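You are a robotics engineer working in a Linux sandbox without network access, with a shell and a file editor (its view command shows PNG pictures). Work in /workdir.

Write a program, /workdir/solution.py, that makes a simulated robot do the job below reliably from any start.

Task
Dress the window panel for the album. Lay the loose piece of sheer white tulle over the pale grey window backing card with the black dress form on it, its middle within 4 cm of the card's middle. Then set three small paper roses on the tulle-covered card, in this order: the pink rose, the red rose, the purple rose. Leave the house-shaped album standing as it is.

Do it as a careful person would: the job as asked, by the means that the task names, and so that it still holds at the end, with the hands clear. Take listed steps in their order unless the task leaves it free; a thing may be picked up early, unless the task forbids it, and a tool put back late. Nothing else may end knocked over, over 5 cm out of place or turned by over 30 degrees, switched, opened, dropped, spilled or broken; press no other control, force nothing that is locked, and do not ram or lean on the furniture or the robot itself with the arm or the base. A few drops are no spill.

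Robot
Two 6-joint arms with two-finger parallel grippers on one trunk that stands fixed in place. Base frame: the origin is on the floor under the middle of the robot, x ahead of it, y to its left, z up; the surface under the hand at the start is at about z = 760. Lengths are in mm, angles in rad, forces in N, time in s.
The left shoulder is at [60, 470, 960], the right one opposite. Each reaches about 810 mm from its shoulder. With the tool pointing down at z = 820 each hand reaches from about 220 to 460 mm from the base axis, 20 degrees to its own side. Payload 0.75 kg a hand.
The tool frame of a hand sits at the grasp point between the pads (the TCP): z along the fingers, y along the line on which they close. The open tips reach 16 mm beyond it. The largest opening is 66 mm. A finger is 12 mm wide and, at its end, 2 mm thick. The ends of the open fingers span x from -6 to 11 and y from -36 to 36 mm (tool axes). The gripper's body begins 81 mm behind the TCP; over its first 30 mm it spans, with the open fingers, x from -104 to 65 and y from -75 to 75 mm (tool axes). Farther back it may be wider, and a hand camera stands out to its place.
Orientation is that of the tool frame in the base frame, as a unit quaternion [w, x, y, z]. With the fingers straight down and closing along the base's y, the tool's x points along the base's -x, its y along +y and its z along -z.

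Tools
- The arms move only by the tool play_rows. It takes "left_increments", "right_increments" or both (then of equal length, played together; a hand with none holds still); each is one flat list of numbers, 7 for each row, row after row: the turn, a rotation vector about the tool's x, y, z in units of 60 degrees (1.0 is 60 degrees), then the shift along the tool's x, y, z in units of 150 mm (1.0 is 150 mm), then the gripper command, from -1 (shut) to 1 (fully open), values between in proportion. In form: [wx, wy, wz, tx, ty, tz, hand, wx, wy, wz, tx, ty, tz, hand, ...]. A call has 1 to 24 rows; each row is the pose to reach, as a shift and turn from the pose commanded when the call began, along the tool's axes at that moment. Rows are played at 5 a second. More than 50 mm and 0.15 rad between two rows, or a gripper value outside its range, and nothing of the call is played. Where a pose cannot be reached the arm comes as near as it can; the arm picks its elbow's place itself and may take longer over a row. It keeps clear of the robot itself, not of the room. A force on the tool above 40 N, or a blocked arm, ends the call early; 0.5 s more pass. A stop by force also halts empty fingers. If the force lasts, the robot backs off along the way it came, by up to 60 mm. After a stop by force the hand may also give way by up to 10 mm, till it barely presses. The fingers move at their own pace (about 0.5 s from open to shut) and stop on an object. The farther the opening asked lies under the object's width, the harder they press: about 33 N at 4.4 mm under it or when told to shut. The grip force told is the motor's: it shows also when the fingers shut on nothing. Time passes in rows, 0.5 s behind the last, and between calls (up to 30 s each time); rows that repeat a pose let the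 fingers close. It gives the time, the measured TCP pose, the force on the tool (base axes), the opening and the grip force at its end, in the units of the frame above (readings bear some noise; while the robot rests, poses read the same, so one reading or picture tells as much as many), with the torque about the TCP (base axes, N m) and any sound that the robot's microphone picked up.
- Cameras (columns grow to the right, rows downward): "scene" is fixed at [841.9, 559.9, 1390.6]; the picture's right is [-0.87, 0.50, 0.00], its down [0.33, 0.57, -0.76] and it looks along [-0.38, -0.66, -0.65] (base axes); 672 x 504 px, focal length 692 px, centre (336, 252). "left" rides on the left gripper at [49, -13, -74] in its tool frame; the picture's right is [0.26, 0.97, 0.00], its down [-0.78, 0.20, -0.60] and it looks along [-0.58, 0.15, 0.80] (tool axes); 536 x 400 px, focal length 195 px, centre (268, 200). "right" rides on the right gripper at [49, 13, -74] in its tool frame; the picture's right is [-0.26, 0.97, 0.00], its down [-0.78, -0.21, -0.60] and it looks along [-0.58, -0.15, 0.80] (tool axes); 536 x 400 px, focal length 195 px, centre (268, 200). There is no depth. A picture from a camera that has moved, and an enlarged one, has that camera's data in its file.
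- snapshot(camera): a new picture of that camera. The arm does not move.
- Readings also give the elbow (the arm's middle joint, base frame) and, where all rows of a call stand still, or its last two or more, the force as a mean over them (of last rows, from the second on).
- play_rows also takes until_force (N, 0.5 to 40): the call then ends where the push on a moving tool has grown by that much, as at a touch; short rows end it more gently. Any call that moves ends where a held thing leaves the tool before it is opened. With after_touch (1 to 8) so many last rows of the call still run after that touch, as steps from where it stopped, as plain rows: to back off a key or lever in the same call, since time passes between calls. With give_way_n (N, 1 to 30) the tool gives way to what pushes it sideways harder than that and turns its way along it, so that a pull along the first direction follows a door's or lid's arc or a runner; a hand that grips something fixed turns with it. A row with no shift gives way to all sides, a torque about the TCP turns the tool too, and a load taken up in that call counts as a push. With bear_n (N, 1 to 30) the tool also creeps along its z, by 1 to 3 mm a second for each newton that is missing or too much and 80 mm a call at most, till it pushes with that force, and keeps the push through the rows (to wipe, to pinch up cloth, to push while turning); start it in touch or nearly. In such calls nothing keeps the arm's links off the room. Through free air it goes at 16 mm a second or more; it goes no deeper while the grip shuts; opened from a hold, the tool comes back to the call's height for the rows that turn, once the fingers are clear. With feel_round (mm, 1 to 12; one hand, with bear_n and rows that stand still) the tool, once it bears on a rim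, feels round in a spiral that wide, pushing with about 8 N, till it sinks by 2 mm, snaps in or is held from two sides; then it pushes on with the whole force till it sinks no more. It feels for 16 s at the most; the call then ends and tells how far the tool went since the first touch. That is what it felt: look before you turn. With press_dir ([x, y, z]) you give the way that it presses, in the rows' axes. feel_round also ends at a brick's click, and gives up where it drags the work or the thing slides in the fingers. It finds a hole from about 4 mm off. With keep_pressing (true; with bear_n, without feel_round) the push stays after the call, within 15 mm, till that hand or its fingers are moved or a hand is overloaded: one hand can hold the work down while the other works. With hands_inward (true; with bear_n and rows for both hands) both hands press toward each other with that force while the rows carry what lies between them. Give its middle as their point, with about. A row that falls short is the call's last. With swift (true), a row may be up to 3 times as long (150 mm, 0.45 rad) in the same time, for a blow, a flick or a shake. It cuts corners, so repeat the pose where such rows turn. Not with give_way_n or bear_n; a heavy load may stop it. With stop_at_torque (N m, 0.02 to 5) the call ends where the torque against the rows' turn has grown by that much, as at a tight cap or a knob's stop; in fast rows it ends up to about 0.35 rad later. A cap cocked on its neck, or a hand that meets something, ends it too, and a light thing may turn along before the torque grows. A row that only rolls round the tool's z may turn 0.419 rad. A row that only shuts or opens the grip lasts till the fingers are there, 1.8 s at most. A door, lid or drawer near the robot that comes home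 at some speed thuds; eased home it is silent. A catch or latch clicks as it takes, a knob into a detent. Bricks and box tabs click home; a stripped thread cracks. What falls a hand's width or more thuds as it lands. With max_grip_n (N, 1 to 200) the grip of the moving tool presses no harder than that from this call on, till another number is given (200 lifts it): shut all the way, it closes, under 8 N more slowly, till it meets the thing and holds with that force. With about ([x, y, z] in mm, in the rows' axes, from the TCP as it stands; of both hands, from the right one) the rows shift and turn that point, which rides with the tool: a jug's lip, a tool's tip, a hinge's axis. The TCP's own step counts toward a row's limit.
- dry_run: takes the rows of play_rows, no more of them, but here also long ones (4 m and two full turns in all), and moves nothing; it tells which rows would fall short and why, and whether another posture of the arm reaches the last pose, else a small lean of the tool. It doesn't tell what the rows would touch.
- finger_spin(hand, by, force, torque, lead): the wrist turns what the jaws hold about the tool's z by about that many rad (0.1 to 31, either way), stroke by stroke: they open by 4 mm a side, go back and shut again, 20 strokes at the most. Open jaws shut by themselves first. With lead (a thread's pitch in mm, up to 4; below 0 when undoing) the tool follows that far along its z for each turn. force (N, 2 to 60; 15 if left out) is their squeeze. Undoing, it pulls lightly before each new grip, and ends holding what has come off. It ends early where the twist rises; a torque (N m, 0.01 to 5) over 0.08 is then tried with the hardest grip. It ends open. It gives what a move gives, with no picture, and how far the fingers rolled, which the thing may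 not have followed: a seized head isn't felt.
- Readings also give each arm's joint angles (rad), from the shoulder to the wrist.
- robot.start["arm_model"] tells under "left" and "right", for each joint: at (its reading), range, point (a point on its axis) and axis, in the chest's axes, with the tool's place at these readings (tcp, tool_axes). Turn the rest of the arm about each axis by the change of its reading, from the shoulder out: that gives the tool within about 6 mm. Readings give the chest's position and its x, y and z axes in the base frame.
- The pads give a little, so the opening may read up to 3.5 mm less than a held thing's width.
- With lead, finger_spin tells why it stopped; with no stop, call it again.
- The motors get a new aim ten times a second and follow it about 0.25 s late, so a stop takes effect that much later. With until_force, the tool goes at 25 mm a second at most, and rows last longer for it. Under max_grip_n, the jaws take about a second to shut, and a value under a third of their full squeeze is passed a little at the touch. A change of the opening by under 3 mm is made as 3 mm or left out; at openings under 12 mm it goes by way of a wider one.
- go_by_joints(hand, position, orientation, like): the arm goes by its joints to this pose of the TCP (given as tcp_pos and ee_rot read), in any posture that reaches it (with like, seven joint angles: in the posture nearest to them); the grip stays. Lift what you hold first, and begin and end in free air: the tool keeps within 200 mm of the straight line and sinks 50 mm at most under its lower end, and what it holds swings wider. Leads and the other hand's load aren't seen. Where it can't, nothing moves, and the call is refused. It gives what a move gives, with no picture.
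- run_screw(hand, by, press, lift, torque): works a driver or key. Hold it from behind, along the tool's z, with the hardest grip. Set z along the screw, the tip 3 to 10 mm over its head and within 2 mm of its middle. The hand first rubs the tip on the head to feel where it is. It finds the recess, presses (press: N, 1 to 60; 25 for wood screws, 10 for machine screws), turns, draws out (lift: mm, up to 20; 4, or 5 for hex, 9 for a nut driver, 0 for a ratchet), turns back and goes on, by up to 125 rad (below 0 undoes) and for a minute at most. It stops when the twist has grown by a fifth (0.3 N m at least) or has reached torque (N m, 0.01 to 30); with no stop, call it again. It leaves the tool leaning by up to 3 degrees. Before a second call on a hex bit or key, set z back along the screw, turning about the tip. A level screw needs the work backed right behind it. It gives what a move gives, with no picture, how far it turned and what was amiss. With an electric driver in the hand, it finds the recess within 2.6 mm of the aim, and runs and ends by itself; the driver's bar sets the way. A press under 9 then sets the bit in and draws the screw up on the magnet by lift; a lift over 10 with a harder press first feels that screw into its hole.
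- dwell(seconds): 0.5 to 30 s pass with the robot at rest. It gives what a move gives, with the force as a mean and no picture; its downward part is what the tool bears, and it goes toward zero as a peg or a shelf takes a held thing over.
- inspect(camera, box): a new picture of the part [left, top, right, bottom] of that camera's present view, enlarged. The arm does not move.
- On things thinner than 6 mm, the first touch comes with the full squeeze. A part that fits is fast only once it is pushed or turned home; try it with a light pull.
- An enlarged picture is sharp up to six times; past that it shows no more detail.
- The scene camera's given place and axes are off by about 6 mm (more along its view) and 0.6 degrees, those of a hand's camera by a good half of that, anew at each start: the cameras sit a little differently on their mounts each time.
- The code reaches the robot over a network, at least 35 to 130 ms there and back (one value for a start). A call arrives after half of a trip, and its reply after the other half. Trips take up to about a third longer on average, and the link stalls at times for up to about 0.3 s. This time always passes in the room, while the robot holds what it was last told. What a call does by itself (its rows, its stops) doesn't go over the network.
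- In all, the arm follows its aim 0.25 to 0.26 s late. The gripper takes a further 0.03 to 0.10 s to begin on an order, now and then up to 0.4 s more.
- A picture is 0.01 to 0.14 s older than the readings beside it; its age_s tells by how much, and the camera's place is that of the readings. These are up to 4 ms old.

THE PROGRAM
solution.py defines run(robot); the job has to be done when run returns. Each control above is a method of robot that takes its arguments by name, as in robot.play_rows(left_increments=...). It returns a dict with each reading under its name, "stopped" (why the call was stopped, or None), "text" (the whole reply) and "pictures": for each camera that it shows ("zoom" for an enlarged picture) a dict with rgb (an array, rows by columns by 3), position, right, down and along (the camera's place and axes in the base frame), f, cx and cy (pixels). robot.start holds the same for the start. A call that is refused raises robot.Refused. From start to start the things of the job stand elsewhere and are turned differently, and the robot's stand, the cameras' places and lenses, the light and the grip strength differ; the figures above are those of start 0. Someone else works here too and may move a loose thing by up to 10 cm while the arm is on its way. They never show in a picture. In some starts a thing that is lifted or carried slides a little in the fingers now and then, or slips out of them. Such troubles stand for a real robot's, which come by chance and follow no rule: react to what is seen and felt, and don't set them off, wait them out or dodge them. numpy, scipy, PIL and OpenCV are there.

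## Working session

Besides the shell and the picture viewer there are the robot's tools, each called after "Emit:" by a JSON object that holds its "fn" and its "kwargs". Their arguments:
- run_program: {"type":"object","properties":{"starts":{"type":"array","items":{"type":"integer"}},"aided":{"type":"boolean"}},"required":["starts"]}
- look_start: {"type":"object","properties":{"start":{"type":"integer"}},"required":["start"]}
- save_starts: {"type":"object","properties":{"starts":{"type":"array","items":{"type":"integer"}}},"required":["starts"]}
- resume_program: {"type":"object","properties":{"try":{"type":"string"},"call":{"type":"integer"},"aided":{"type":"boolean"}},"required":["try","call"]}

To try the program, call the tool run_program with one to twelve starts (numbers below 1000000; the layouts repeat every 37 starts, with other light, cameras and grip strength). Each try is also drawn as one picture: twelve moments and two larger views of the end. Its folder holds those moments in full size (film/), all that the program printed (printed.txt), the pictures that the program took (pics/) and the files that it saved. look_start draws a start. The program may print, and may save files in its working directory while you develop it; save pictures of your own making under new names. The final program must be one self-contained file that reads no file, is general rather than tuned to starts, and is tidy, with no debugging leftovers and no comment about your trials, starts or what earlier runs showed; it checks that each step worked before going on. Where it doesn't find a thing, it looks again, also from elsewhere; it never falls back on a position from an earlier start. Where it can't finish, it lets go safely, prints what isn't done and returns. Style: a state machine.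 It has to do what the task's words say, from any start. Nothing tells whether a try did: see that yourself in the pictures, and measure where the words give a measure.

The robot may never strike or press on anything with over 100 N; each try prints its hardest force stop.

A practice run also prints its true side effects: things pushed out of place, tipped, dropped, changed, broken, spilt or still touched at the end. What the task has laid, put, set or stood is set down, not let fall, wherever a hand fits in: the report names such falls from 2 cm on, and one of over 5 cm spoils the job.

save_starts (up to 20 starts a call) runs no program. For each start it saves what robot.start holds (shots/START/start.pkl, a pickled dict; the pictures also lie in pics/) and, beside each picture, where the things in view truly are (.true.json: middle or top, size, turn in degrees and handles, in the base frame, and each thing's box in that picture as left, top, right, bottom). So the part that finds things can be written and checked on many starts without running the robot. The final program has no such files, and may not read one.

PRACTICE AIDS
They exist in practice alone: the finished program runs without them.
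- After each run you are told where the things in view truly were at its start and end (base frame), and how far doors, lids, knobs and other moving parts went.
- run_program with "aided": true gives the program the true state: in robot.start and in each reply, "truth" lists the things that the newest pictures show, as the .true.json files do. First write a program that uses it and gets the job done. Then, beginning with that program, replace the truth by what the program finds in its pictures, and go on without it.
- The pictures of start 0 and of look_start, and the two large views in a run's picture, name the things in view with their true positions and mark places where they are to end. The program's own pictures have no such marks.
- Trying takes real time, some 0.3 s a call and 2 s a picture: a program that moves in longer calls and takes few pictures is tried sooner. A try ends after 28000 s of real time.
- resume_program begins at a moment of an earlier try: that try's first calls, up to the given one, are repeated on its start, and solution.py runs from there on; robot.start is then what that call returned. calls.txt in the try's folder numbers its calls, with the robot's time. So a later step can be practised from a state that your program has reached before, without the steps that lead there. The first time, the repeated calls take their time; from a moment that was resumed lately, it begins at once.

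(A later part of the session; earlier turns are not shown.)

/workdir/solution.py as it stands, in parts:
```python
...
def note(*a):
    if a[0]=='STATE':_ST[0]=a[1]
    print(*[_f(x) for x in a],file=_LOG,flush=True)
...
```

```bash
cd /workdir; cat src/b_card.py src/c_match.py src/d_rose.py src/e_tulle.py
```

```text
# ---------------------------------------------------------------- finding the card

CARD_MATCH = 0.86
FORM_OFFSET = -22.7
FORM_PROFILE = [(46, 1.1), (37, 1.3), (31, 12.5), (28, 13.5), (22, 10), (15, 7), (10, 8), (3, 12.5),
                (-5, 14), (-8, 14), (-8.1, 2.2), (-33, 2.2), (-33.1, 5), (-35, 5)]

Sheet = namedtuple("Sheet", "middle angle score")


def depth_inside(places, sheet, size):
    """How far places lie inside the edge of a rectangular sheet; below zero they are outside."""
    return (size / 2 - np.abs((places - sheet.middle) @ plane_turn(sheet.angle))).min(axis=-1)


def ink_on(colours, step):
    """How much darker than the paper round it each place is."""
    grey = colours.mean(axis=2)
    paper = cv2.morphologyEx(grey, cv2.MORPH_CLOSE, disc(20 / step))
    return (paper - grey) / (paper + 20)


def drawn(outline, angle, half, step):
    """A filled outline (mm), turned by the angle, on a raster of the given half size."""
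    size = 2 * int(half / step) + 1
    cells = np.asarray(outline, float) @ plane_turn(angle).T / step + size // 2
    canvas = np.zeros((3 * size, 3 * size), np.float32)
    cv2.fillPoly(canvas, [np.int32(np.round((3 * cells[:, ::-1] + 1) * 16))], 1.0, shift=4)
    return cv2.resize(canvas, (size, size), interpolation=cv2.INTER_AREA)


def rectangle(size):
    return np.array([[1, 1], [1, -1], [-1, -1], [-1, 1]]) * np.asarray(size) / 2


def correlate(image, kernel):
    return cv2.filter2D(np.float32(image), -1, np.float32(kernel), borderType=cv2.BORDER_CONSTANT)


def masked_match(image, valid, pattern, window, noise, least_seen):
    """Normalised correlation with the pattern, over the valid part of its window."""
    weight = np.float32(valid)
    count = np.maximum(correlate(weight, window), 1.0)
    mean_image = correlate(weight * image, window) / count
    mean_pattern = correlate(weight, window * pattern) / count
    cross = correlate(weight * image, window * pattern) / count - mean_image * mean_pattern
    spread_image = np.maximum(correlate(weight * image ** 2, window) / count - mean_image ** 2, 0)
    spread_pattern = np.maximum(correlate(weight, window * pattern ** 2) / count - mean_pattern ** 2, 1e-4)
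    score = cross / np.sqrt((spread_image + noise ** 2) * spread_pattern)
    seen = np.minimum(count / window.sum(), correlate(weight, window * pattern) / (window * pattern).sum())
    return np.where(seen > least_seen, score, 0.0)


def find_card(view, near, reach, angles=np.radians(np.arange(0, 360, 10))):
    """Middle, angle and match score of the card, found by the dress form printed on it."""
    form = [(u, FORM_OFFSET + v) for u, v in FORM_PROFILE]
    form += [(u, FORM_OFFSET - v) for u, v in reversed(FORM_PROFILE)]
    surround = rectangle([88, 66]) + [0, FORM_OFFSET + 4]
    best = Sheet(np.asarray(near, float)[:2], 0.0, 0.0)
    for step, half in ((3.0, reach + 80), (1.0, 110)):
        grid = Grid(best.middle, half, step)
        colours, valid, _ = view.from_above(grid, CARD_Z)
        ink = blur(ink_on(colours, step), 1.0)
        best = best._replace(score=0.0)
        for angle in angles:
            pattern = blur(drawn(form, angle, 75, step), 1.0)
            score = masked_match(ink, valid, pattern, drawn(surround, angle, 75, step), 0.06, 0.55)
            cell = np.unravel_index(score.argmax(), score.shape)
            if score[cell] > best.score:
                best = Sheet(grid.place(cell), wrap(angle), float(score[cell]))
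        angles = best.angle + np.radians(np.add.outer([0, 180], np.arange(-7.5, 8, 1.5))).ravel()
    return best


# ---------------------------------------------------------------- matching two views of the table

def table_texture(view, grid, sigma):
    colours, valid, coarseness = view.from_above(grid, TABLE_Z + 1)
    valid &= coarseness < 2.5 * sigma
    shade = np.log(colours.mean(axis=2) + 25)
    cells = sigma / grid.step
    return masked_blur(shade, valid, cells) - masked_blur(shade, valid, 4 * cells), valid


def common_spots(first, second, grid, reach):
    """Where two textures show the same spots of the table, searched within the reach (mm)."""
    (texture_a, valid_a), (texture_b, valid_b) = first, second
    texture_b = np.float32(texture_b * valid_b)
    half, span = int(15 / grid.step), int(np.ceil(reach / grid.step))
    usable = cv2.erode(np.uint8(valid_a & valid_b), np.ones((2 * half + 1,) * 2, np.uint8)) > 0
    edge = half + span
    cells_a, cells_b = [], []
    for row in range(edge, grid.size - edge, half):
        for col in range(edge, grid.size - edge, half):
            patch = texture_a[row - half:row + half + 1, col - half:col + half + 1]
            if not usable[row, col] or patch.std() < 0.003:
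                continue
            area = texture_b[row - edge:row + edge + 1, col - edge:col + edge + 1]
            score = cv2.matchTemplate(area, patch, cv2.TM_CCOEFF_NORMED)
            i, j = np.unravel_index(score.argmax(), score.shape)
            if score[i, j] < 0.7 or not (0 < i < 2 * span and 0 < j < 2 * span):
                continue
            peak = score[i - 1:i + 2, j - 1:j + 2]
            slope = np.array([peak[2, 1] - peak[0, 1], peak[1, 2] - peak[1, 0]]) / 2
            skew = (peak[0, 2] + peak[2, 0] - peak[0, 0] - peak[2, 2]) / 4
            bend = np.array([[2 * peak[1, 1] - peak[0, 1] - peak[2, 1], skew],
                             [skew, 2 * peak[1, 1] - peak[1, 0] - peak[1, 2]]])
            weak, strong = np.linalg.eigvalsh(bend)
            if weak > 0.15 * strong:
                cells_a.append((row, col))
                cells_b.append((row + i - span, col + j - span) + np.linalg.solve(bend, slope))
    return [at_height(grid.place(np.reshape(cells, (-1, 2))), TABLE_Z + 1) for cells in (cells_a, cells_b)]


def robust_fit(misfit, guess, spread):
    """Parameters with a zero-mean prior that make the misfit small, where outliers count little."""
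    scaled = guess / spread
    for _ in range(6):
        error = misfit(scaled * spread)
        slopes = np.array([misfit((scaled + 1e-3 * unit) * spread) - error for unit in np.eye(len(spread))]) / 1e-3
        weighted = slopes / (1 + (error / 2) ** 2)
        scaled = scaled - np.linalg.solve(weighted @ slopes.T + np.eye(len(spread)), weighted @ error + scaled)
    return scaled * spread


def likeness(first, second):
    """The local correlation of two pictures, at the best of some small shifts."""
    first, second = (np.float32(grey) - blur(grey, 4) for grey in (first, second))
    shifted = (np.roll(second, (rows, cols), (0, 1)) for rows in range(-2, 3) for cols in range(-2, 3))
    return np.max([blur(first * other, 4) / np.sqrt(blur(first ** 2, 4) * blur(other ** 2, 4) + 1e-3) for other in shifted], axis=0)


def raised_points(first, second):
    """Points that stand well above the table, triangulated from two nearby views."""
    pixels = np.moveaxis(np.indices(first.hidden.shape)[::-1], 0, -1)
    same_on_table = np.float32(second.project(first.ground(pixels, TABLE_Z)))
    greys = [np.uint8(16 * np.sqrt(blur(view.rgb.mean(axis=2), 0.7))) for view in (first, second)]
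    greys[1] = cv2.remap(greys[1], same_on_table, None, cv2.INTER_LINEAR, borderMode=cv2.BORDER_REPLICATE)
    blocked = grow(first.hidden | (cv2.remap(np.uint8(~second.hidden), same_on_table, None, cv2.INTER_NEAREST) == 0), 6)
    corners = cv2.goodFeaturesToTrack(greys[0], 900, 0.003, 3, mask=np.uint8(~blocked & (likeness(*greys) < 0.8)))
    if corners is None:
        return np.zeros((0, 3))
    moved = cv2.calcOpticalFlowPyrLK(greys[0], greys[1], corners, None, winSize=(13, 13), maxLevel=2)[0]
    back = cv2.calcOpticalFlowPyrLK(greys[1], greys[0], moved, None, winSize=(13, 13), maxLevel=2)[0]
    rays_a = first.rays(corners[:, 0])
    rays_b = first.ground(moved[:, 0], TABLE_Z) - second.position
    across, baseline = np.cross(rays_a, rays_b), second.position - first.position
    depth = (np.cross(baseline, rays_b) * across).sum(axis=1) / np.maximum(norm(across) ** 2, 1e-9)
    gap = np.abs(across @ baseline) / np.maximum(norm(across), 1e-9)
    points = first.position + depth[:, None] * rays_a
    sound = (norm(back - corners)[:, 0] < 0.5) & (gap * first.focal < 0.8 * depth) & (depth < 550)
    return points[sound & (points[:, 2] > TABLE_Z + 45) & (points[:, 2] < first.position[2] - 90)]


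def without_strays(points):
    if len(points) == 0:
        return points
    return points[cKDTree(points).query_ball_point(points, 25, return_length=True) >= 5]


# ---------------------------------------------------------------- finding the roses

CLEAR_BLOSSOM = 0.2

Blossom = namedtuple("Blossom", "place strength warmth ground_warmth seen_from")


def tints(colours):
    """How magenta and how warm colours are, whatever their brightness."""
    red, green, blue = np.moveaxis(np.log(colours + 10.0), -1, 0)
    return (red + blue) / 2 - green, red - blue


def clear_of(grid, blossoms, radius):
    return np.all([norm(grid.xy - blossom.place) > radius for blossom in blossoms], axis=0)


def find_blossoms(view, near, reach, surface=TABLE_Z):
    """Rose-sized spots that are more magenta than the table round them, the strongest first.

    A second round, blind to what the first has found, finds a paler rose that touches the red one.
    """
    grid = Grid(near, reach + 25, 2.0)
    colours, valid, _ = view.from_above(grid, surface + ROSE_Z)
    magenta = tints(masked_blur(colours, valid, 1.0))[0]
    blossoms, wanted = [], norm(grid.xy - near[:2]) < reach
    for _ in range(2):
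        free = valid & clear_of(grid, blossoms, 13)
        contrast = np.float32((masked_blur(magenta, free, 2.0) - masked_blur(magenta, free, 7.0)) * free)
        peaks = (contrast > 0.04) & (contrast == cv2.dilate(contrast, disc(6))) & wanted
        blossoms = distinct(blossoms + [seen for place in grid.xy[peaks] if (seen := measure_blossom(view, place, surface, blossoms))])
        wanted &= ~clear_of(grid, blossoms, 30)
    return blossoms


def distinct(sightings):
    """The clearest sighting of each blossom, the strongest first."""
    blossoms = []
    for blossom in sorted(sightings, key=lambda blossom: -blossom.strength):
        if all(norm(blossom.place - other.place) > 14 for other in blossoms):
            blossoms.append(blossom)
    return blossoms


def measure_blossom(view, place, surface, neighbours):
    grid = Grid(place, 34, 0.8)
    colours, valid, _ = view.from_above(grid, surface + ROSE_Z)
    valid &= clear_of(grid, neighbours, 13)
    magenta, warmth = tints(masked_blur(colours, valid, 1.5))
    sight = at_height(place, surface) - view.position
    along = sight[:2] / max(norm(sight[:2]), 1e-6)
    smear = min(2.5 * norm(sight[:2]) / abs(sight[2]), 8.0)
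    for _ in range(5):
        offset = grid.xy - place
        radius = norm(offset - np.clip(offset @ along, -smear, smear)[..., None] * along)
        heart, rim = (radius < 6) & valid, (radius > 15) & (radius < 21) & valid
        if heart.sum() < 0.6 * (radius < 6).sum() or rim.sum() < 200:
            return None
        ground, busy_ground = np.percentile(magenta[rim], [40, 72])
        body = np.clip((magenta - ground) / max(magenta[heart].mean() - ground, 1e-3) * 4 - 1, 0, 1)
        body *= valid & (radius < 13)
        place = place + (offset * body[..., None]).sum(axis=(0, 1)) / max(body.sum(), 1.0)
    strength = magenta[heart].mean() - busy_ground
    shade = tints(colours[heart].mean(axis=0))[1]
    part_of_neighbour = any(norm(place - other.place) < 35 and other.warmth - shade < 0.45 for other in neighbours)
    if strength < 0.1 or body.sum() * grid.step ** 2 < 150 or part_of_neighbour:
        return None
    return Blossom(place, strength, shade, np.median(warmth[rim]), view.position)


def find_calyx(view, near, reach):
    """The place of an overturned rose, which shows its green underside, or None."""
    grid = Grid(near, reach + 25, 1.0)
    colours, valid, _ = view.from_above(grid, TABLE_Z + ROSE_HEIGHT)
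    green = -tints(masked_blur(colours, valid, 1.5))[0]
    ring = disc(19) - np.pad(disc(16), 3)
    contrast = (masked_blur(green, valid, 4.0) - cv2.dilate(np.float32(np.where(valid, green, -1)), ring)) * ~grow(~valid, 8)
    contrast *= norm(grid.xy - near) < reach
    return grid.place(np.unravel_index(contrast.argmax(), contrast.shape)) if contrast.max() > 0.1 else None


def confirms(blossom, other):
    """Only what lies on the table shows on the same spot of it when seen from two different places."""
    baseline = norm(blossom.seen_from - other.seen_from)
    return baseline > 50 and norm(blossom.place - other.place) < 6 + 0.03 * baseline


def colours_by_rank(blossoms):
    """Of the three roses the purple one looks coolest and the red one warmest. Empty unless three clearly differ."""
    for trio in combinations(blossoms[:4], 3):
        trio = sorted(trio, key=lambda blossom: blossom.warmth)
        if (np.diff([blossom.warmth for blossom in trio]) > [0.18, 0.28]).all():
            return dict(zip(("purple", "pink", "red"), trio))
    return {}


def colours_by_table(blossoms):
    """Less sure: beside the wood the red rose looks warmer, the purple one cooler and the pink one alike."""
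    def colour(blossom):
        difference = blossom.warmth - blossom.ground_warmth
        return "red" if difference > 0.33 else "pink" if difference > -0.65 * blossom.strength else "purple"

    return {colour(blossom): blossom for blossom in sorted(blossoms, key=lambda blossom: blossom.strength)}


# ---------------------------------------------------------------- finding the tulle

WHITE_OUT = 228.0

Glance = namedtuple("Glance", "views card")


def outline_evidence(views, grid, card):
    """On the bare table the tulle shows as a cooler patch. Summed over a patch, this gives how well its edge shows."""
    slopes, count = np.zeros(grid.xy.shape), np.zeros(grid.xy.shape[:2])
    for view in views:
        colours, valid, coarseness = view.from_above(grid, TABLE_Z + 2)
        valid &= blur(colours.max(axis=2), 1.0) > 30
        usable = ~grow(~valid, 4 / grid.step) & (coarseness < 6) & (depth_inside(grid.xy, card, CARD_SIZE) < -12)
        slope = np.dstack(np.gradient(masked_blur(tints(colours)[1], valid, 2.5 / grid.step), grid.step))
        slopes = slopes + slope * (usable * norm(slope) / (norm(slope) ** 2 + 0.008 ** 2))[..., None]
        count = count + usable
    slopes = slopes / np.maximum(count, 1)[..., None]
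    spread = np.gradient(slopes[..., 0], axis=0) + np.gradient(slopes[..., 1], axis=1)
    return spread * grid.step / (2 * TULLE_SIZE.sum())


def relit(before, now, sample):
    """The earlier colours in the present light: each bright level changes as most of its kind in the sample did."""
    channels = []
    for old, new in zip(np.moveaxis(before, -1, 0), np.moveaxis(now, -1, 0)):
        kinds = [(level, sample & (np.abs(old - level) < 4)) for level in np.arange(0.6 * np.percentile(old, 85), 256, 4)]
        shifts = [(0, 0.0)] + [(level, np.median((new - old)[kind])) for level, kind in kinds if kind.mean() > 0.012]
        channels.append(old + np.interp(old, *zip(*shifts)))
    return np.float32(np.minimum(np.dstack(channels), 255))


def change_evidence(before, after, grid):
    """On the mat and the card the tulle shows only as a slight change from when they were bare. Above zero where it does."""
    on_card = depth_inside(grid.xy, after.card, CARD_SIZE) > -3
    comparable = on_card | (depth_inside(grid.xy, before.card, CARD_SIZE) < -3)
    source = copy(grid)
    carried = before.card.middle + (grid.xy - after.card.middle) @ plane_turn(after.card.angle - before.card.angle)
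    source.xy = np.where(on_card[..., None], carried, grid.xy)
    votes, count = 0.0, 0.0
    for bare_view, view in zip(before.views, after.views):
        bare, bare_valid, _ = bare_view.from_above(source, CARD_Z)
        now, valid, _ = view.from_above(grid, CARD_Z)
        bare, now = cv2.medianBlur(bare, 5), cv2.medianBlur(now, 5)
        valid = ~grow(~(valid & bare_valid), 2) & comparable
        form = on_card & (ink_on(bare, grid.step) > 0.4)
        telling = valid & (bare[..., 2] < WHITE_OUT) & (norm(grid.xy - after.card.middle) < 115)
        change = cv2.medianBlur(now - relit(bare, now, valid & ~on_card), 5)
        paler, changed = change.max(axis=2), np.abs(change).max(axis=2)
        votes = votes + telling * np.where(form, np.clip(1.5 * paler - 16, -3, 6), np.clip(changed / 2 - 1.5, -0.3, 0.7))
        count = count + telling
    return np.where(count > 0, votes / np.maximum(count, 1), 0.2 * on_card) * grid.step ** 2 / (0.5 * TULLE_SIZE.prod())


def fit_tulle(evidence, grid, doubt):
    """The tulle-sized rectangle that takes in the most evidence, less the doubt(angle) about each place."""
    best, most = None, -np.inf
    for angle in np.radians(np.arange(-90, 90, 5)):
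        score = correlate(evidence, blur(drawn(rectangle(TULLE_SIZE), angle, 80, grid.step), 2.0 / grid.step))
        merit = score - doubt(angle)
        cell = np.unravel_index(merit.argmax(), merit.shape)
        if merit[cell] > most:
            best, most = Sheet(grid.place(cell), angle, float(score[cell])), merit[cell]
    return best


def refit_tulle(evidence, grid, expected):
    """Where the evidence leaves it open, the tulle is taken to lie as expected."""
    moved = 0.15 * np.tanh(norm(grid.xy - expected.middle) / 30)
    return fit_tulle(evidence, grid, lambda angle: moved + 0.15 * np.sin(angle - expected.angle) ** 2)
```

```bash
cd /workdir; cat src/f_kin.py src/g_arm.py src/h_eyes.py src/i_plan.py
```

```text
# ---------------------------------------------------------------- the arm

TOOL_IN_WRIST = np.array([[0.0, 0.0, 1.0], [0.0, 1.0, 0.0], [-1.0, 0.0, 0.0]])


def about(axis, angle):
    i, j = (axis + 1) % 3, (axis + 2) % 3
    matrix = np.eye(3)
    matrix[i, i] = matrix[j, j] = np.cos(angle)
    matrix[j, i] = np.sin(angle)
    matrix[i, j] = -matrix[j, i]
    return matrix


class Linkage:
    """Joints: waist, upper arm's dip, elbow's bend, forearm's roll, wrist's bend, tool's roll."""

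    def __init__(self, start, side):
        model = start["arm_model"][side]
        points = np.array(model["point"], float)
        self.shoulder = points[1] + start["chest position"]
        self.upper = norm(points[3] - points[1])
        self.fore = norm(points[5] - points[3])
        self.hand = norm(model["tcp"] - points[5])

    def elbow(self, joints):
        return self.shoulder + self.upper * (about(2, joints[0]) @ about(1, joints[1]))[:, 0]

    def pose(self, joints):
        fore = about(2, joints[0]) @ about(1, joints[1] + joints[2])
        axes = fore @ about(0, joints[3]) @ about(1, joints[4]) @ about(0, joints[5]) @ TOOL_IN_WRIST
        return self.elbow(joints) + self.fore * fore[:, 0] + self.hand * axes[:, 2], axes

    def joints(self, position, axes):
        wrist = position - self.hand * axes[:, 2] - self.shoulder
        waist = np.arctan2(wrist[1], wrist[0])
        cosine = (wrist @ wrist - self.upper ** 2 - self.fore ** 2) / (2 * self.upper * self.fore)
        elbow = np.arccos(np.clip(cosine, -1, 1))
        dip = -np.arctan2(wrist[2], norm(wrist[:2]))
        dip -= np.arctan2(self.fore * np.sin(elbow), self.upper + self.fore * np.cos(elbow))
        rest = (about(2, waist) @ about(1, dip + elbow)).T @ axes @ TOOL_IN_WRIST.T
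        return np.array([waist, dip, elbow, np.arctan2(rest[1, 0], -rest[2, 0]),
                         np.arccos(np.clip(rest[0, 0], -1, 1)), np.arctan2(rest[0, 1], rest[0, 2])])


TIP = np.array([2.5, 0.0, 16.0])
TIP_HALF_WIDTH = 6.0
ROWS_PER_CALL = 24


class Stance(namedtuple("Stance", "place height heading lean")):
    """The fingertips' middle over the table, the z of their lowest edge, and how the fingers lean."""

    def pose(self):
        axes = tool_axes(self.heading, self.lean)
        return at_height(self.place, self.height + TIP_HALF_WIDTH * abs(np.sin(self.lean))) - axes @ TIP, axes

    def at(self, height):
        return self._replace(height=height)


def between(begin, end, shift, angle):
    """Poses after the first up to the second, no farther apart than the shift and the angle."""
    swing = turn_vector(begin[1].T @ end[1])
    count = int(max(1, np.ceil(norm(end[0] - begin[0]) / shift), np.ceil(norm(swing) / angle)))
    return [(begin[0] + part * (end[0] - begin[0]), begin[1] @ turn(part * swing))
            for part in np.arange(1, count + 1) / count]


class Arm:
    """One arm, moved by the true place of its fingertips, with the joints' errors and friction made up for."""

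    def __init__(self, robot, side):
        self.robot, self.side = robot, side
        self.linkage = Linkage(robot.start, side)
        self.joint_error = np.zeros(6)
        self.lead_trim = np.zeros((2, 6))
        self.asked_opening = FULL_OPENING
        self.take_in(robot.start)
        self.begin_afresh()
        camera = View(robot.start["pictures"][side])
        position, axes = self.reading
        self.mount = (camera.position - position) @ axes, axes.T @ camera.axes

    def take_in(self, reply):
        w, x, y, z = reply[self.side + "_ee_rot"]
        self.reading = np.array(reply[self.side + "_tcp_pos"], float), Rotation.from_quat([x, y, z, w]).as_matrix()
        self.joints = self.linkage.joints(*self.reading)
        self.opening = reply[self.side + "_gripper_width"]

    def begin_afresh(self):
        self.aim, self.planned, self.share = self.reading, self.joints, np.full(6, 0.5)

    @property
    def stance(self):
        return self.stance_of(self.joints)

    def stance_of(self, joints):
        position, axes = self.linkage.pose(joints + self.joint_error)
        tip = position + axes @ TIP
        lean = np.arctan2(-axes[2, 0], -axes[2, 2])
        return Stance(tip[:2], tip[2] - TIP_HALF_WIDTH * abs(np.sin(lean)), np.arctan2(-axes[0, 1], axes[1, 1]), lean)

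    def outward(self, place):
        return bearing(self.linkage.shoulder, place)

    def distance(self, places):
        return norm(places - self.linkage.shoulder[:2])

    def line(self, begin, end, pace):
        """Stances along a straight line, with the hand turning the way that its wrist allows."""
        ends = np.array([[*place, height, self.outward(place) + wrap(heading - self.outward(place)), lean]
                         for place, height, heading, lean in (begin, end)])
        change = ends[1] - ends[0]
        count = int(np.ceil(max(norm(change[:3]) / pace, norm(change[3:]) / 0.11, 1)))
        return [Stance(row[:2], *row[2:]) for row in np.linspace(*ends, count + 1)[1:]]

    def leads(self, joints):
        """How far each joint's aim has to lie ahead for the joint to turn backward, or forward."""
        lever = (self.linkage.upper * np.cos(joints[1]) + self.linkage.fore * np.cos(joints[1] + joints[2])) / 450
        backward = [-0.0025, 0.005 - 0.033 * lever, -0.011, -0.003, -0.006, -0.002]
        forward = [0.0025, 0.023 - 0.010 * lever, 0.007, 0.003, 0.003, 0.002]
        return np.array([backward, forward]) + self.lead_trim

    def learn_leads(self, before):
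        lead = self.linkage.joints(*self.aim) - self.joints
        for way, sign in enumerate((-1, 1)):
            slid = (self.share == way) & (sign * (self.joints - before) > 0.006)
            self.lead_trim[way] += 0.7 * slid * np.clip(lead - self.leads(self.joints)[way], -0.006, 0.006)
        self.lead_trim = np.clip(self.lead_trim, -0.012, 0.012)

    def play(self, aims, **options):
        """Play the aims (poses as the motors read them). False if the arm was stopped or fell short."""
        for first in range(0, len(aims), ROWS_PER_CALL):
            chunk = aims[first:first + ROWS_PER_CALL]
            origin, frame = self.aim
            rows = [np.r_[turn_vector(frame.T @ axes) / (np.pi / 3), (position - origin) @ frame / 150,
                          2 * self.asked_opening / FULL_OPENING - 1] for position, axes in chunk]
            reply = self.robot.play_rows(**{self.side + "_increments": np.ravel(rows).tolist()}, **options)
            self.take_in(reply)
            if reply["stopped"] or "out of reach" in reply["text"]:
                note("halted", reply["text"].split("\n")[-2:])
                self.begin_afresh()
                return False
            self.aim = chunk[-1]
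        return True

    def move(self, *stances, pace=30.0, in_free_air=True):
        """Go through the stances in straight lines at this pace (mm a row)."""
        before, aims = self.joints, [self.aim]
        for begin, end in zip((self.stance_of(self.planned),) + stances, stances):
            for stance in self.line(begin, end, pace):
                joints = self.linkage.joints(*stance.pose()) - self.joint_error
                backward, forward = self.leads(joints)
                self.share, self.planned = np.clip(self.share + (joints - self.planned) / 0.002, 0, 1), joints
                aims += between(aims[-1], self.linkage.pose(joints + backward + self.share * (forward - backward)), 48, 0.14)
        arrived = self.play(aims[1:] + aims[-1:])
        if arrived and in_free_air:
            self.learn_leads(before)
        note("   mv", np.r_[stance.place, stance.height], np.degrees(stance[2:]), "err", np.r_[self.stance.place - stance.place, self.stance.height - stance.height], self.opening)
        return arrived

    def grip(self, opening, force=200.0):
        """Move the fingers and wait till they are at rest."""
        self.asked_opening = opening
        for _ in range(5):
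            before = self.opening
            self.play([self.aim] * 3, max_grip_n=force)
            if min(abs(self.opening - before), abs(self.opening - opening)) < 0.6:
                return

    def lower(self, stance, surface, press=5.0):
        """Creep down till the fingertips are at the stance's height, or lag their aim by the press (mm) on the surface."""
        goal = max(stance.height, surface) + 10
        if not self.move(stance.at(goal), pace=6):
            return False
        stance = stance._replace(place=2 * stance.place - self.stance.place)
        least_lag = self.stance.height - goal
        while self.stance.height > stance.height + 0.7:
            goal -= np.clip(self.stance.height - stance.height, 1.5, 2.5)
            if not self.move(stance.at(goal), in_free_air=False):
                return False
            lag = self.stance.height - goal
            least_lag = min(least_lag, lag)
            if lag - least_lag > (press if self.stance.height < surface + 3 else 11):
                return self.stance.height < surface + 6
        return True

    def ease(self, rise):
        planned = self.stance_of(self.planned)
        self.move(planned.at(planned.height + rise), in_free_air=False)


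# ---------------------------------------------------------------- cameras and their calibration

def tip_corners(opening):
    """The fingertips' corners that stand out most in a hand picture, in the tool frame."""
    return np.array([TIP + [TIP_HALF_WIDTH, side * (opening / 2 + 1.2), 0] for side in (-1, 1)])


def find_tip_corners(view, expected):
    """Pixels of the two dark fingertips' corners, or None unless both stand against something bright."""
    grey = cv2.resize(blur(view.rgb.mean(axis=2), 0.5), None, fx=3, fy=3, interpolation=cv2.INTER_CUBIC)
    corners = []
    for side, pixel in zip((-1, 1), expected):
        left, top = np.int32(3 * (pixel - 18))
        crop = grey[top:top + 108, left:left + 108]
        dark, bright = np.percentile(crop, [1, 80])
        if bright < 110 or dark > 0.45 * bright:
            return None
        finger = cv2.morphologyEx(np.uint8(crop < (dark + bright) / 2), cv2.MORPH_OPEN, disc(2))
        count, labels, stats, _ = cv2.connectedComponentsWithStats(finger)
        if count < 2:
            return None
        rows, cols = np.nonzero(labels == 1 + stats[1:, cv2.CC_STAT_AREA].argmax())
        apex = np.argmax(-rows - 0.6 * side * cols)
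        if not (3 < rows[apex] < 104 and 3 < cols[apex] < 104):
            return None
        corners.append((np.array([left + cols[apex], top + rows[apex]]) - 1) / 3)
    return np.array(corners)


class Eyes:
    """Takes pictures, and fits the errors of joints and cameras so that all pictures agree on the table."""

    JOINTS, MOUNT_TURN, MOUNT_SHIFT = slice(0, 6), slice(6, 9), slice(9, 12)
    SCENE_TURN, SCENE_SHIFT = slice(12, 15), slice(15, 18)
    SPREAD = np.r_[np.radians([1.2, 1, 1, 4, 2.5, 4]), [0.006] * 3, [3.0] * 3, [0.01] * 3, [7.0] * 3]

    def __init__(self, robot, arm):
        self.robot, self.arm = robot, arm
        self.errors = np.zeros(len(self.SPREAD))
        self.card_sightings = []
        self.tip_sightings = []
        self.ties = []
        self.overview = self.adopt(robot.start["pictures"]["scene"])

    def mount(self, errors):
        position, axes = self.arm.mount
        return position + errors[self.MOUNT_SHIFT], turn(errors[self.MOUNT_TURN]) @ axes

    def camera_pose(self, view, errors):
        if not view.on_hand:
            return view.stated[0] + errors[self.SCENE_SHIFT], turn(errors[self.SCENE_TURN]) @ view.stated[1]
        position, axes = self.arm.linkage.pose(view.joints + errors[self.JOINTS])
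        offset, mount_axes = self.mount(errors)
        return position + axes @ offset, axes @ mount_axes

    def adopt(self, picture, on_hand=False):
        view = View(picture)
        view.stated, view.on_hand = (view.position, view.axes), on_hand
        view.joints, view.opening = self.arm.joints, self.arm.opening
        if on_hand:
            axes = view.axes @ self.arm.mount[1].T
            view.joints = self.arm.linkage.joints(view.position - axes @ self.arm.mount[0], axes)
        return self.correct(view)

    def correct(self, view):
        view.position, view.axes = self.camera_pose(view, self.errors)
        view.hidden = self.fingers_in(view) if view.on_hand else self.hand_in(view)
        return view

    def hand_in(self, view):
        position, axes = self.arm.linkage.pose(view.joints + self.errors[self.JOINTS])
        pixels = np.clip(view.project(position + hand_skin(view.opening + 10) @ axes.T), -1e4, 1e4)
        return grow(cv2.fillConvexPoly(np.zeros(view.rgb.shape[:2], np.uint8), cv2.convexHull(np.int32(pixels)), 1), 8)

    def fingers_in(self, view):
        mask = np.zeros(view.rgb.shape[:2], np.uint8)
        for side in (-1, 1):
            edges = np.array([[8.5, 0, 16], [20, 36, -40], [-22, 0, -50], [-4, 0, 16]]) + [0, view.opening / 2, 0]
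            apex, outer, inner, heel = view.project(edges * [1, side, 1], self.mount(self.errors))
            outer, inner = apex + 5 * (outer - apex), heel + 5 * (inner - heel)
            cv2.fillPoly(mask, [np.int32([apex, outer, outer + [0, 900], inner, heel])], 1)
        return grow(mask, 3 if self.tip_sightings else 10)

    def hand(self):
        return self.adopt(self.robot.snapshot(camera=self.arm.side)["pictures"][self.arm.side], on_hand=True)

    def scene(self):
        return self.adopt(self.robot.snapshot(camera="scene")["pictures"]["scene"])

    def zoom(self, xy, radius):
        """An enlarged scene picture that takes in this radius (mm) round a spot of the table."""
        overview, spot = self.correct(self.overview), at_height(xy, TABLE_Z)
        size = np.array(overview.rgb.shape[1::-1], float)
        half = size * np.clip(overview.focal * radius / norm(spot - overview.position) / size[1], 1 / 12, 0.49)
        middle = np.clip(overview.project(spot), half, size - half)
        box = [int(edge) for edge in np.r_[middle - half, middle + half]]
        return self.adopt(self.robot.inspect(camera="scene", box=box)["pictures"]["zoom"])

    def misfit(self, errors):
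        poses = {view: self.camera_pose(view, errors) for view in {view for tie in self.ties for view in tie[:2]}}
        read, corrected = (self.arm.linkage.pose(self.arm.joints + error)[0] for error in (0, errors[self.JOINTS]))
        parts = [np.tile(corrected - read, 4) / 10]
        for first, second, pixels_a, pixels_b, tolerance in self.ties:
            gap = first.ground(pixels_a, TABLE_Z + 1.3, poses[first]) - second.ground(pixels_b, TABLE_Z + 1.3, poses[second])
            parts.append(gap[:, :2].ravel() / tolerance)
        for view, pixels in self.tip_sightings:
            parts.append((view.project(tip_corners(view.opening), self.mount(errors)) - pixels).ravel() / 0.7)
        return np.concatenate(parts)

    def refit(self):
        self.errors = robust_fit(self.misfit, self.errors, self.SPREAD)
        self.arm.joint_error = self.errors[self.JOINTS]
        for view, _ in self.card_sightings:
            self.correct(view)

    @property
    def scene_is_tied(self):
        return not all(view.on_hand for view, _ in self.card_sightings)

    def tie_by_fingertips(self, view):
        pixels = find_tip_corners(view, view.project(tip_corners(view.opening), self.mount(self.errors)))
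        if pixels is not None:
            self.tip_sightings.append((view, pixels))

    def tie_by_card(self, view, card):
        """Refit roughly, so that this view shows the card where the first one does. Gives the card's place."""
        seen = find_card(self.correct(view), card.middle, 60, card.angle + np.radians([-10, 0, 10]))
        if seen.score < CARD_MATCH - 0.06:
            return card
        marks = seen.middle + np.array([[35, FORM_OFFSET], [-25, FORM_OFFSET]]) @ plane_turn(seen.angle).T
        self.card_sightings.append((view, view.project(at_height(marks, CARD_Z))))
        first, first_pixels = self.card_sightings[0]
        self.ties = [(first, other, first_pixels, pixels, 3.0) for other, pixels in self.card_sightings[1:]]
        self.refit()
        return find_card(view, seen.middle, 60, seen.angle + np.radians([-5, 0, 5]))

    def tie_by_texture(self, centre):
        """Refit on ever more and finer matches between the views; gives the number of them that agree."""
        views = [view for view, _ in self.card_sightings]
        for half, reach, sigma, tolerance in ((130, 11, 3.0, 3.0), (200, 7, 2.0, 1.5), (200, 4, 1.5, 1.0)):
            grid = Grid(centre, half, 1.25)
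            textures = [table_texture(view, grid, sigma) for view in views]
            ties = []
            for a in range(len(views)):
                for b in range(a):
                    spots_a, spots_b = common_spots(textures[a], textures[b], grid, reach)
                    if len(spots_a) >= 6:
                        keep = np.unique(np.linspace(0, len(spots_a) - 1, 16).astype(int))
                        ties.append((views[a], views[b], views[a].project(spots_a[keep]), views[b].project(spots_b[keep]), tolerance))
            if not ties:
                return 0
            self.ties = ties
            self.refit()
        return int((np.abs(self.misfit(self.errors)) < 1.5).sum()) // 2


# ---------------------------------------------------------------- keeping clear

STAND_CORNER = np.array([180.0, 600.0, 833.0])
ARM_FOOT = np.array([85.0, 980.0])
UNSEEN_AIR = np.array([690.0, 1100.0])
CLEAR_Z = 1030.0
CARRY_Z = TABLE_Z + 31
FREE_VIEW = np.radians(9)
UNSAFE = 25.0


def hand_skin(opening):
    """Points on the fingers, the gripper's body and its camera, in the tool frame."""
    depths = np.linspace(-16, 200, 19)
    thickness = np.interp(depths, [-16, 55, 111], [7, 20, 35])
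    width = np.interp(depths, [-16, 55, 111, 200], [opening / 2 + 3, opening / 2 + 40, opening / 2 + 42, 35])
    points = [np.c_[2 + a * thickness, b * width, -depths] for a in (-1, 1) for b in (-1, 1)]
    bulges = ((-104, -95), (-104, -125), (-70, -85), (42, -66), (62, -70), (68, -88))
    return np.vstack(points + [[(x, y, z) for y in (-28, 28) for x, z in bulges]])


def outside(excess):
    """Signed distance from a box, given by how much points exceed each of its bounds."""
    return norm(np.maximum(excess, 0)) + np.minimum(excess.max(axis=-1), 0)


def rest(arm):
    """Straight up, over everything on the table, and aside."""
    arm.move(arm.stance.at(max(CLEAR_Z, arm.stance.height)), Stance(arm.linkage.shoulder[:2] + [270, 0], CLEAR_Z, 0.0, 0.0))


class Planner:
    """Rates stances and ways by the joints' ranges and by the room left to the robot's stand and to tall things.

    The cameras don't cover the air high over the far part of the table, so that counts as taken.
    """

    def __init__(self, arm):
        self.arm = arm
        self.skin = hand_skin(44)
        self.tall_things = cKDTree(np.zeros((1, 3)))

    def avoid(self, clouds):
        points = without_strays(np.vstack([np.zeros((0, 3)), *clouds]))
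        self.tall_things = cKDTree(np.vstack([np.zeros((1, 3)), points[points[:, 0] > STAND_CORNER[0] + 30]]))

    def cost(self, stance):
        linkage = self.arm.linkage
        position, axes = stance.pose()
        joints = linkage.joints(position, axes)
        _, dip, elbow, fore_roll, bend, roll = joints - self.arm.joint_error
        if not (-1.8 < dip < -0.19 and 0.35 < elbow < 2.8 and abs(fore_roll) < 1.9 and 0.25 < bend < 2.1 and abs(roll) < 2.95):
            return np.inf
        hand = position + self.skin @ axes.T
        to_stand = outside(np.c_[hand[:, 0], np.abs(hand[:, 1]), hand[:, 2]] - STAND_CORNER)
        out_and_up = np.c_[self.arm.distance(hand[:, :2]), hand[:, 2]]
        own_room = min(to_stand.min(), outside(out_and_up - ARM_FOOT).min())
        if own_room < 10:
            return np.inf
        forearm = np.linspace(linkage.elbow(joints), position - linkage.hand * axes[:, 2], 6)
        room = min(self.tall_things.query(hand)[0].min(), self.tall_things.query(forearm)[0].min() - 35,
                   outside(UNSEEN_AIR - out_and_up).min())
        crowding = (max(0, 30 - own_room) / 10) ** 2 + (max(0, 70 - room) / 20) ** 2
        return crowding + (max(0, 0.75 - elbow) / 0.3) ** 2 + (max(0, 0.5 - bend) / 0.2) ** 2 + (fore_roll / 1.2) ** 2

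    def way_cost(self, *stances):
        steps = [step for begin, end in zip(stances, stances[1:]) for step in self.arm.line(begin, end, 35)]
        return max(self.cost(step) for step in steps)

    def best_pair(self, takes, puts, mismatch):
        """Of (dislike, stance) options to take a thing and to put it down, the best two with a safe way between."""
        takes, puts = ([(cost, stance) for dislike, stance in options if np.isfinite(cost := dislike + self.cost(stance))]
                       for options in (takes, puts))
        pairs = sorted(((a + b + mismatch(take, put), take, put) for a, take in takes for b, put in puts), key=lambda pair: pair[0])
        best, least = None, UNSAFE
        for cost, take, put in pairs[:60]:
            if cost < least and (total := cost + 0.5 * self.way_cost(take.at(CARRY_Z), put.at(CARRY_Z))) < least:
                best, least = (take, put), total
        note("  pair", least, best and np.degrees([best[0][2:], best[1][2:]]).ravel())
        return best

    def viewpoint(self, spot, height, heading, lean):
        """A stance, like the one asked for, from which the fingers leave the hand camera a free view of the spot."""
        options = []
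        for tilt in np.radians(np.arange(0, 41, 5)):
            ahead, _, above = tool_axes(0, tilt) @ (self.arm.mount[0] - TIP)
            for off_middle in np.radians([0, 12, 24]):
                setback = ahead + (above + height - TABLE_Z) * np.tan(tilt + FREE_VIEW + off_middle)
                for swing in np.radians(np.arange(-180, 180, 20)):
                    dislike = 2 * swing ** 2 + 6 * (tilt - lean) ** 2 + 30 * off_middle ** 2
                    options.append((dislike, Stance(spot - setback * toward(heading + swing), height, heading + swing, tilt)))
        best, least = None, UNSAFE
        for dislike, stance in sorted(options, key=lambda option: option[0]):
            if dislike < least and (cost := dislike + self.cost(stance)) < least:
                best, least = stance, cost
        return best

    def travel(self, goal):
        """Rise, cross over as low as is safe, and come down to the goal."""
        here = self.arm.stance
        lowest = max(min(here.height, goal.height), TABLE_Z + (50 if norm(goal.place - here.place) > 15 else 0))
        ways = [(here.at(max(level, here.height)), goal.at(max(level, goal.height)), goal)
                for level in (lowest, max(here.height, goal.height, TABLE_Z + 120), CLEAR_Z)]
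        costs = [self.way_cost(*way) + 0.3 * rank for rank, way in enumerate(ways)]
        return min(costs) < UNSAFE and self.arm.move(*ways[int(np.argmin(costs))])
```

```bash
cd /workdir; cat dev/devlog.py; echo ------; cat dev/x6.py; echo ------; cat dev/brief.py; echo -----; cat dev/ed.py; sed -n 225,245p src/j_job.py; ls; ls runs | tail -20
```

```text
import pickle
np.set_printoptions(precision=1,suppress=True,linewidth=200)
_LOG=open('log.txt','w');_KEEP=[];_LEADS=[];_ST=[''];_TR=[None];_JOB=[]
def _f(x):
    if isinstance(x,(float,np.floating)):return round(float(x),2)
    if isinstance(x,np.ndarray):return np.round(x.astype(float),1).tolist()
    if isinstance(x,(list,tuple)):return [_f(y) for y in x]
    if isinstance(x,dict):return {k:_f(v) for k,v in x.items()}
    return x
def note(*a):
    if a[0]=='STATE':_ST[0]=a[1]
    print(*[_f(x) for x in a],file=_LOG,flush=True)
def _truth(tr):
    o=[]
    for t in tr or []:
        if t['name']=='tulle piece':
            C=np.array(t['own_corners']);d=C[0]+C[3]-C[1]-C[2];o.insert(0,'tulle %s top %.0f open %.2f rot %.0f'%(t['centre'],t['top_z'],t['lies_open'],np.degrees(np.arctan2(-d[0],d[1]))))
        if t['name']=='paper rose':o.append('rose %s/%s'%(t['centre'],t['tilt']))
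        if t['name']=='window backing' and 'centre' in t:o.append('card %s'%t['centre'][:2])
    return '; '.join(o).replace('.0','')
def peek():
    if _TR[0] is not None:_JOB[0].eyes.hand()
    return ''
class _Spy:
    def __init__(s,r): s.r=r;s.start=r.start;s.Refused=r.Refused;s.said=''
    def __getattr__(s,n):
        def f(**k):
            r=getattr(s.r,n)(**k)
            if n in('snapshot','inspect') and 'truth' in r:
                _TR[0]=r['truth'];t=_truth(r['truth'])
                if t!=s.said:s.said=t;note('    TRUE',t)
            return r
        return f
_adopt=Eyes.adopt
def _adopt2(s,p,on_hand=False):
    v=_adopt(s,p,on_hand);_KEEP.append((_ST[0]+('' if on_hand else '_z'),s,v,_TR[0]));return v
Eyes.adopt=_adopt2
_ll=Arm.learn_leads
def _ll2(s,before):
    _LEADS.append((s.side,before,s.joints,s.linkage.joints(*s.aim),s.share,s.planned));_ll(s,before)
Arm.learn_leads=_ll2
def run(robot):
    _JOB.append(Job(_Spy(robot)))
    try:_JOB[0].run()
    finally:
        pickle.dump([(tag,E.correct(v).__dict__,tr) for tag,E,v,tr in _KEEP],open('views.pkl','wb'));pickle.dump(_LEADS,open('leads.pkl','wb'))
------

_done=Counter();_pr=Job.pick_rose;_rr=Job.right_rose;MOST_VISITS=40
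def pick_rose(s):
    if _done[s.colour]<3:
        _done[s.colour]+=1;seen=s.recognise(s.colour,find_blossoms(s.look_at(s.rose.place,TABLE_Z+90)[0],s.rose.place,130),12)
        if seen:s.note_rose(s.colour,seen.place)
        note('NB flip');p=s.rose.place
        a,b=min(([Stance(p-4*toward(h),761,h,np.radians(-40)),Stance(p-4*toward(h),760+105,h,np.radians(85))] for h in np.radians(np.arange(0,360,15))),key=lambda k:s.planner.way_cost(k[0].at(865),k[1]))
        s.arm.grip(38);s.planner.travel(a.at(791));s.arm.lower(a,760);s.close_on_rose();s.arm.move(a.at(865),b,pace=15);s.arm.grip(38);note('  stroke',peek())
        v=s.look_at(p,CLEAR_Z)
        return s.find_overturned_rose if find_calyx(v[0],p,150) is not None else s.find_rose
    return _pr(s)
def right_rose(s):
    _done[s.colour]+=1;return _rr(s)
Job.pick_rose=pick_rose;Job.right_rose=right_rose
------
import sys,glob,re
for f in sorted(glob.glob(f'/workdir/runs/{sys.argv[1]}/log.txt')):
    out=[];errs=[]
    for l in open(f):
        w=l.split();l=l.strip()
        if w[0]=='STATE':out.append({'clear_the_view':'','look_around':'LA','calibrate':'CAL','search_tulle':'ST','locate_tulle':'LT','pinch_tulle':'PT','lay_tulle':'LAY','sort_roses':'SORT','find_rose':'FIND','pick_rose':'PICK','set_rose':'SET','check_panel':'CHK','choose_step':'','check_roses':'CHK','check_tulle':'CT'}.get(w[1],w[1]))
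        elif w[0]=='cal':out.append('(%s %s)'%(w[1],w[4][0]))
        elif w[0]=='tall':out.append('t%s/%s'%(w[1],w[3].split('.')[0]))
        elif w[0]=='pinch':out.append('(%s z%s)'%(w[1],w[2]))
        elif w[0]=='tulle':out.append('(s%s d%s)'%(w[4][:-1],w[-1].split('.')[0]))
        elif w[0]=='grip':out.append('g%s'%w[1])
        elif w[0]=='release':out.append('r%s'%w[2])
        elif w[0]=='rose?':out.append('?')
        elif w[0]=='halted':out.append('HALT[%s]'%l.split("', '")[-1][:90])
        elif w[0]=='mv':errs.append(eval(re.search(r'err (\[.*?\])',l).group(1)))
        elif w[0]=='NB':out.append(l)
    pr=open(f.replace('log.txt','printed.txt')).read().strip()
    print(f.split('/')[-2],' '.join(out),'| maxerr',[round(max(abs(e[i]) for e in errs)) for i in range(3)],pr[-400:],'\n')
-----
import re
def sub(f,a,b,n=1):
    f='/workdir/'+(f if '/' in f else 'src/'+f);s=open(f).read();assert a in s,(f,a);assert n==0 or s.count(a)==n,(f,a,s.count(a));open(f,'w').write(s.replace(a,b))
def cut(f,a,b,new):
    f='/workdir/'+(f if '/' in f else 'src/'+f);s=open(f).read();i=s.index(a);j=s.index(b,i+1);open(f,'w').write(s[:i]+new+s[j:])
                    for lean in np.radians(np.arange(7, 48, 4)) for skew in np.radians(np.arange(-90, 91, 10))]
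            pair = self.planner.best_pair(takes, lays, lambda take, lay: 30 * (take.lean - lay.lean) ** 2)
            if pair:
                plans.append((sum(map(self.planner.cost, pair)) + 4 * (pair[1].heading - heading - twist) ** 2, pair))
        if not plans:
            raise Unfinished("the tulle is out of reach")
        return min(plans, key=lambda plan: plan[0])[1]

    def pinch_tulle(self):
        grip_point, opening = PINCHES[self.empty_pinches % len(PINCHES)]
        take, lay = self.plan_tulle(grip_point)
        self.arm.grip(opening)
        if not self.planner.travel(take.at(TABLE_Z + 24)):
            return self.locate_tulle
        if norm(self.tulle.middle - self.card.middle) > 130:
            grid = Grid(self.tulle.middle, 190, 2.0)
            evidence = outline_evidence([self.eyes.hand()] + self.zoom_at(self.tulle.middle, 150), grid, self.card)
            seen = refit_tulle(evidence, grid, self.tulle)
            note("  still", seen)
            if norm(seen.middle - self.tulle.middle) > 8:
                self.tulle = seen if seen.score > TULLE_MATCH else self.tulle
__pycache__
dev
pics
runs
shots
solution.py
src
start0
027_start99
028_start32
029_start102
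029_start103
029_start105
029_start107
029_start108
029_start110
029_start118
029_start4
030_start0
030_start1
030_start102
030_start103
030_start3
030_start4
031_start102
031_start4
032_start102
032_start4
```

```bash
cd /workdir; cp -r src /tmp/src_032
cat > dev/final.sh <<'EOF'
cd /workdir; cat src/*.py | grep -v '^ *note(' > solution.py; python -m py_compile solution.py && wc -l solution.py; grep -n 'peek\|note(\|truth\|pickle\|open(' solution.py
EOF
sh dev/final.sh; python -m pyflakes solution.py 2>&1 | head; ls runs | grep -E 'start(2|32|39|76|69)$'; ls shots | head -60 | tr '\n' ' '
```

```text
1413 solution.py
python3.13: No module named pyflakes
003_start2
009_start2
019_start32
028_start32
0 1 10 11 12 13 14 15 16 17 18 19 2 20 21 22 23 24 25 26 27 28 29 3 30 31 32 33 34 35 36 37 39 4 5 6 7 76 8 9 
```

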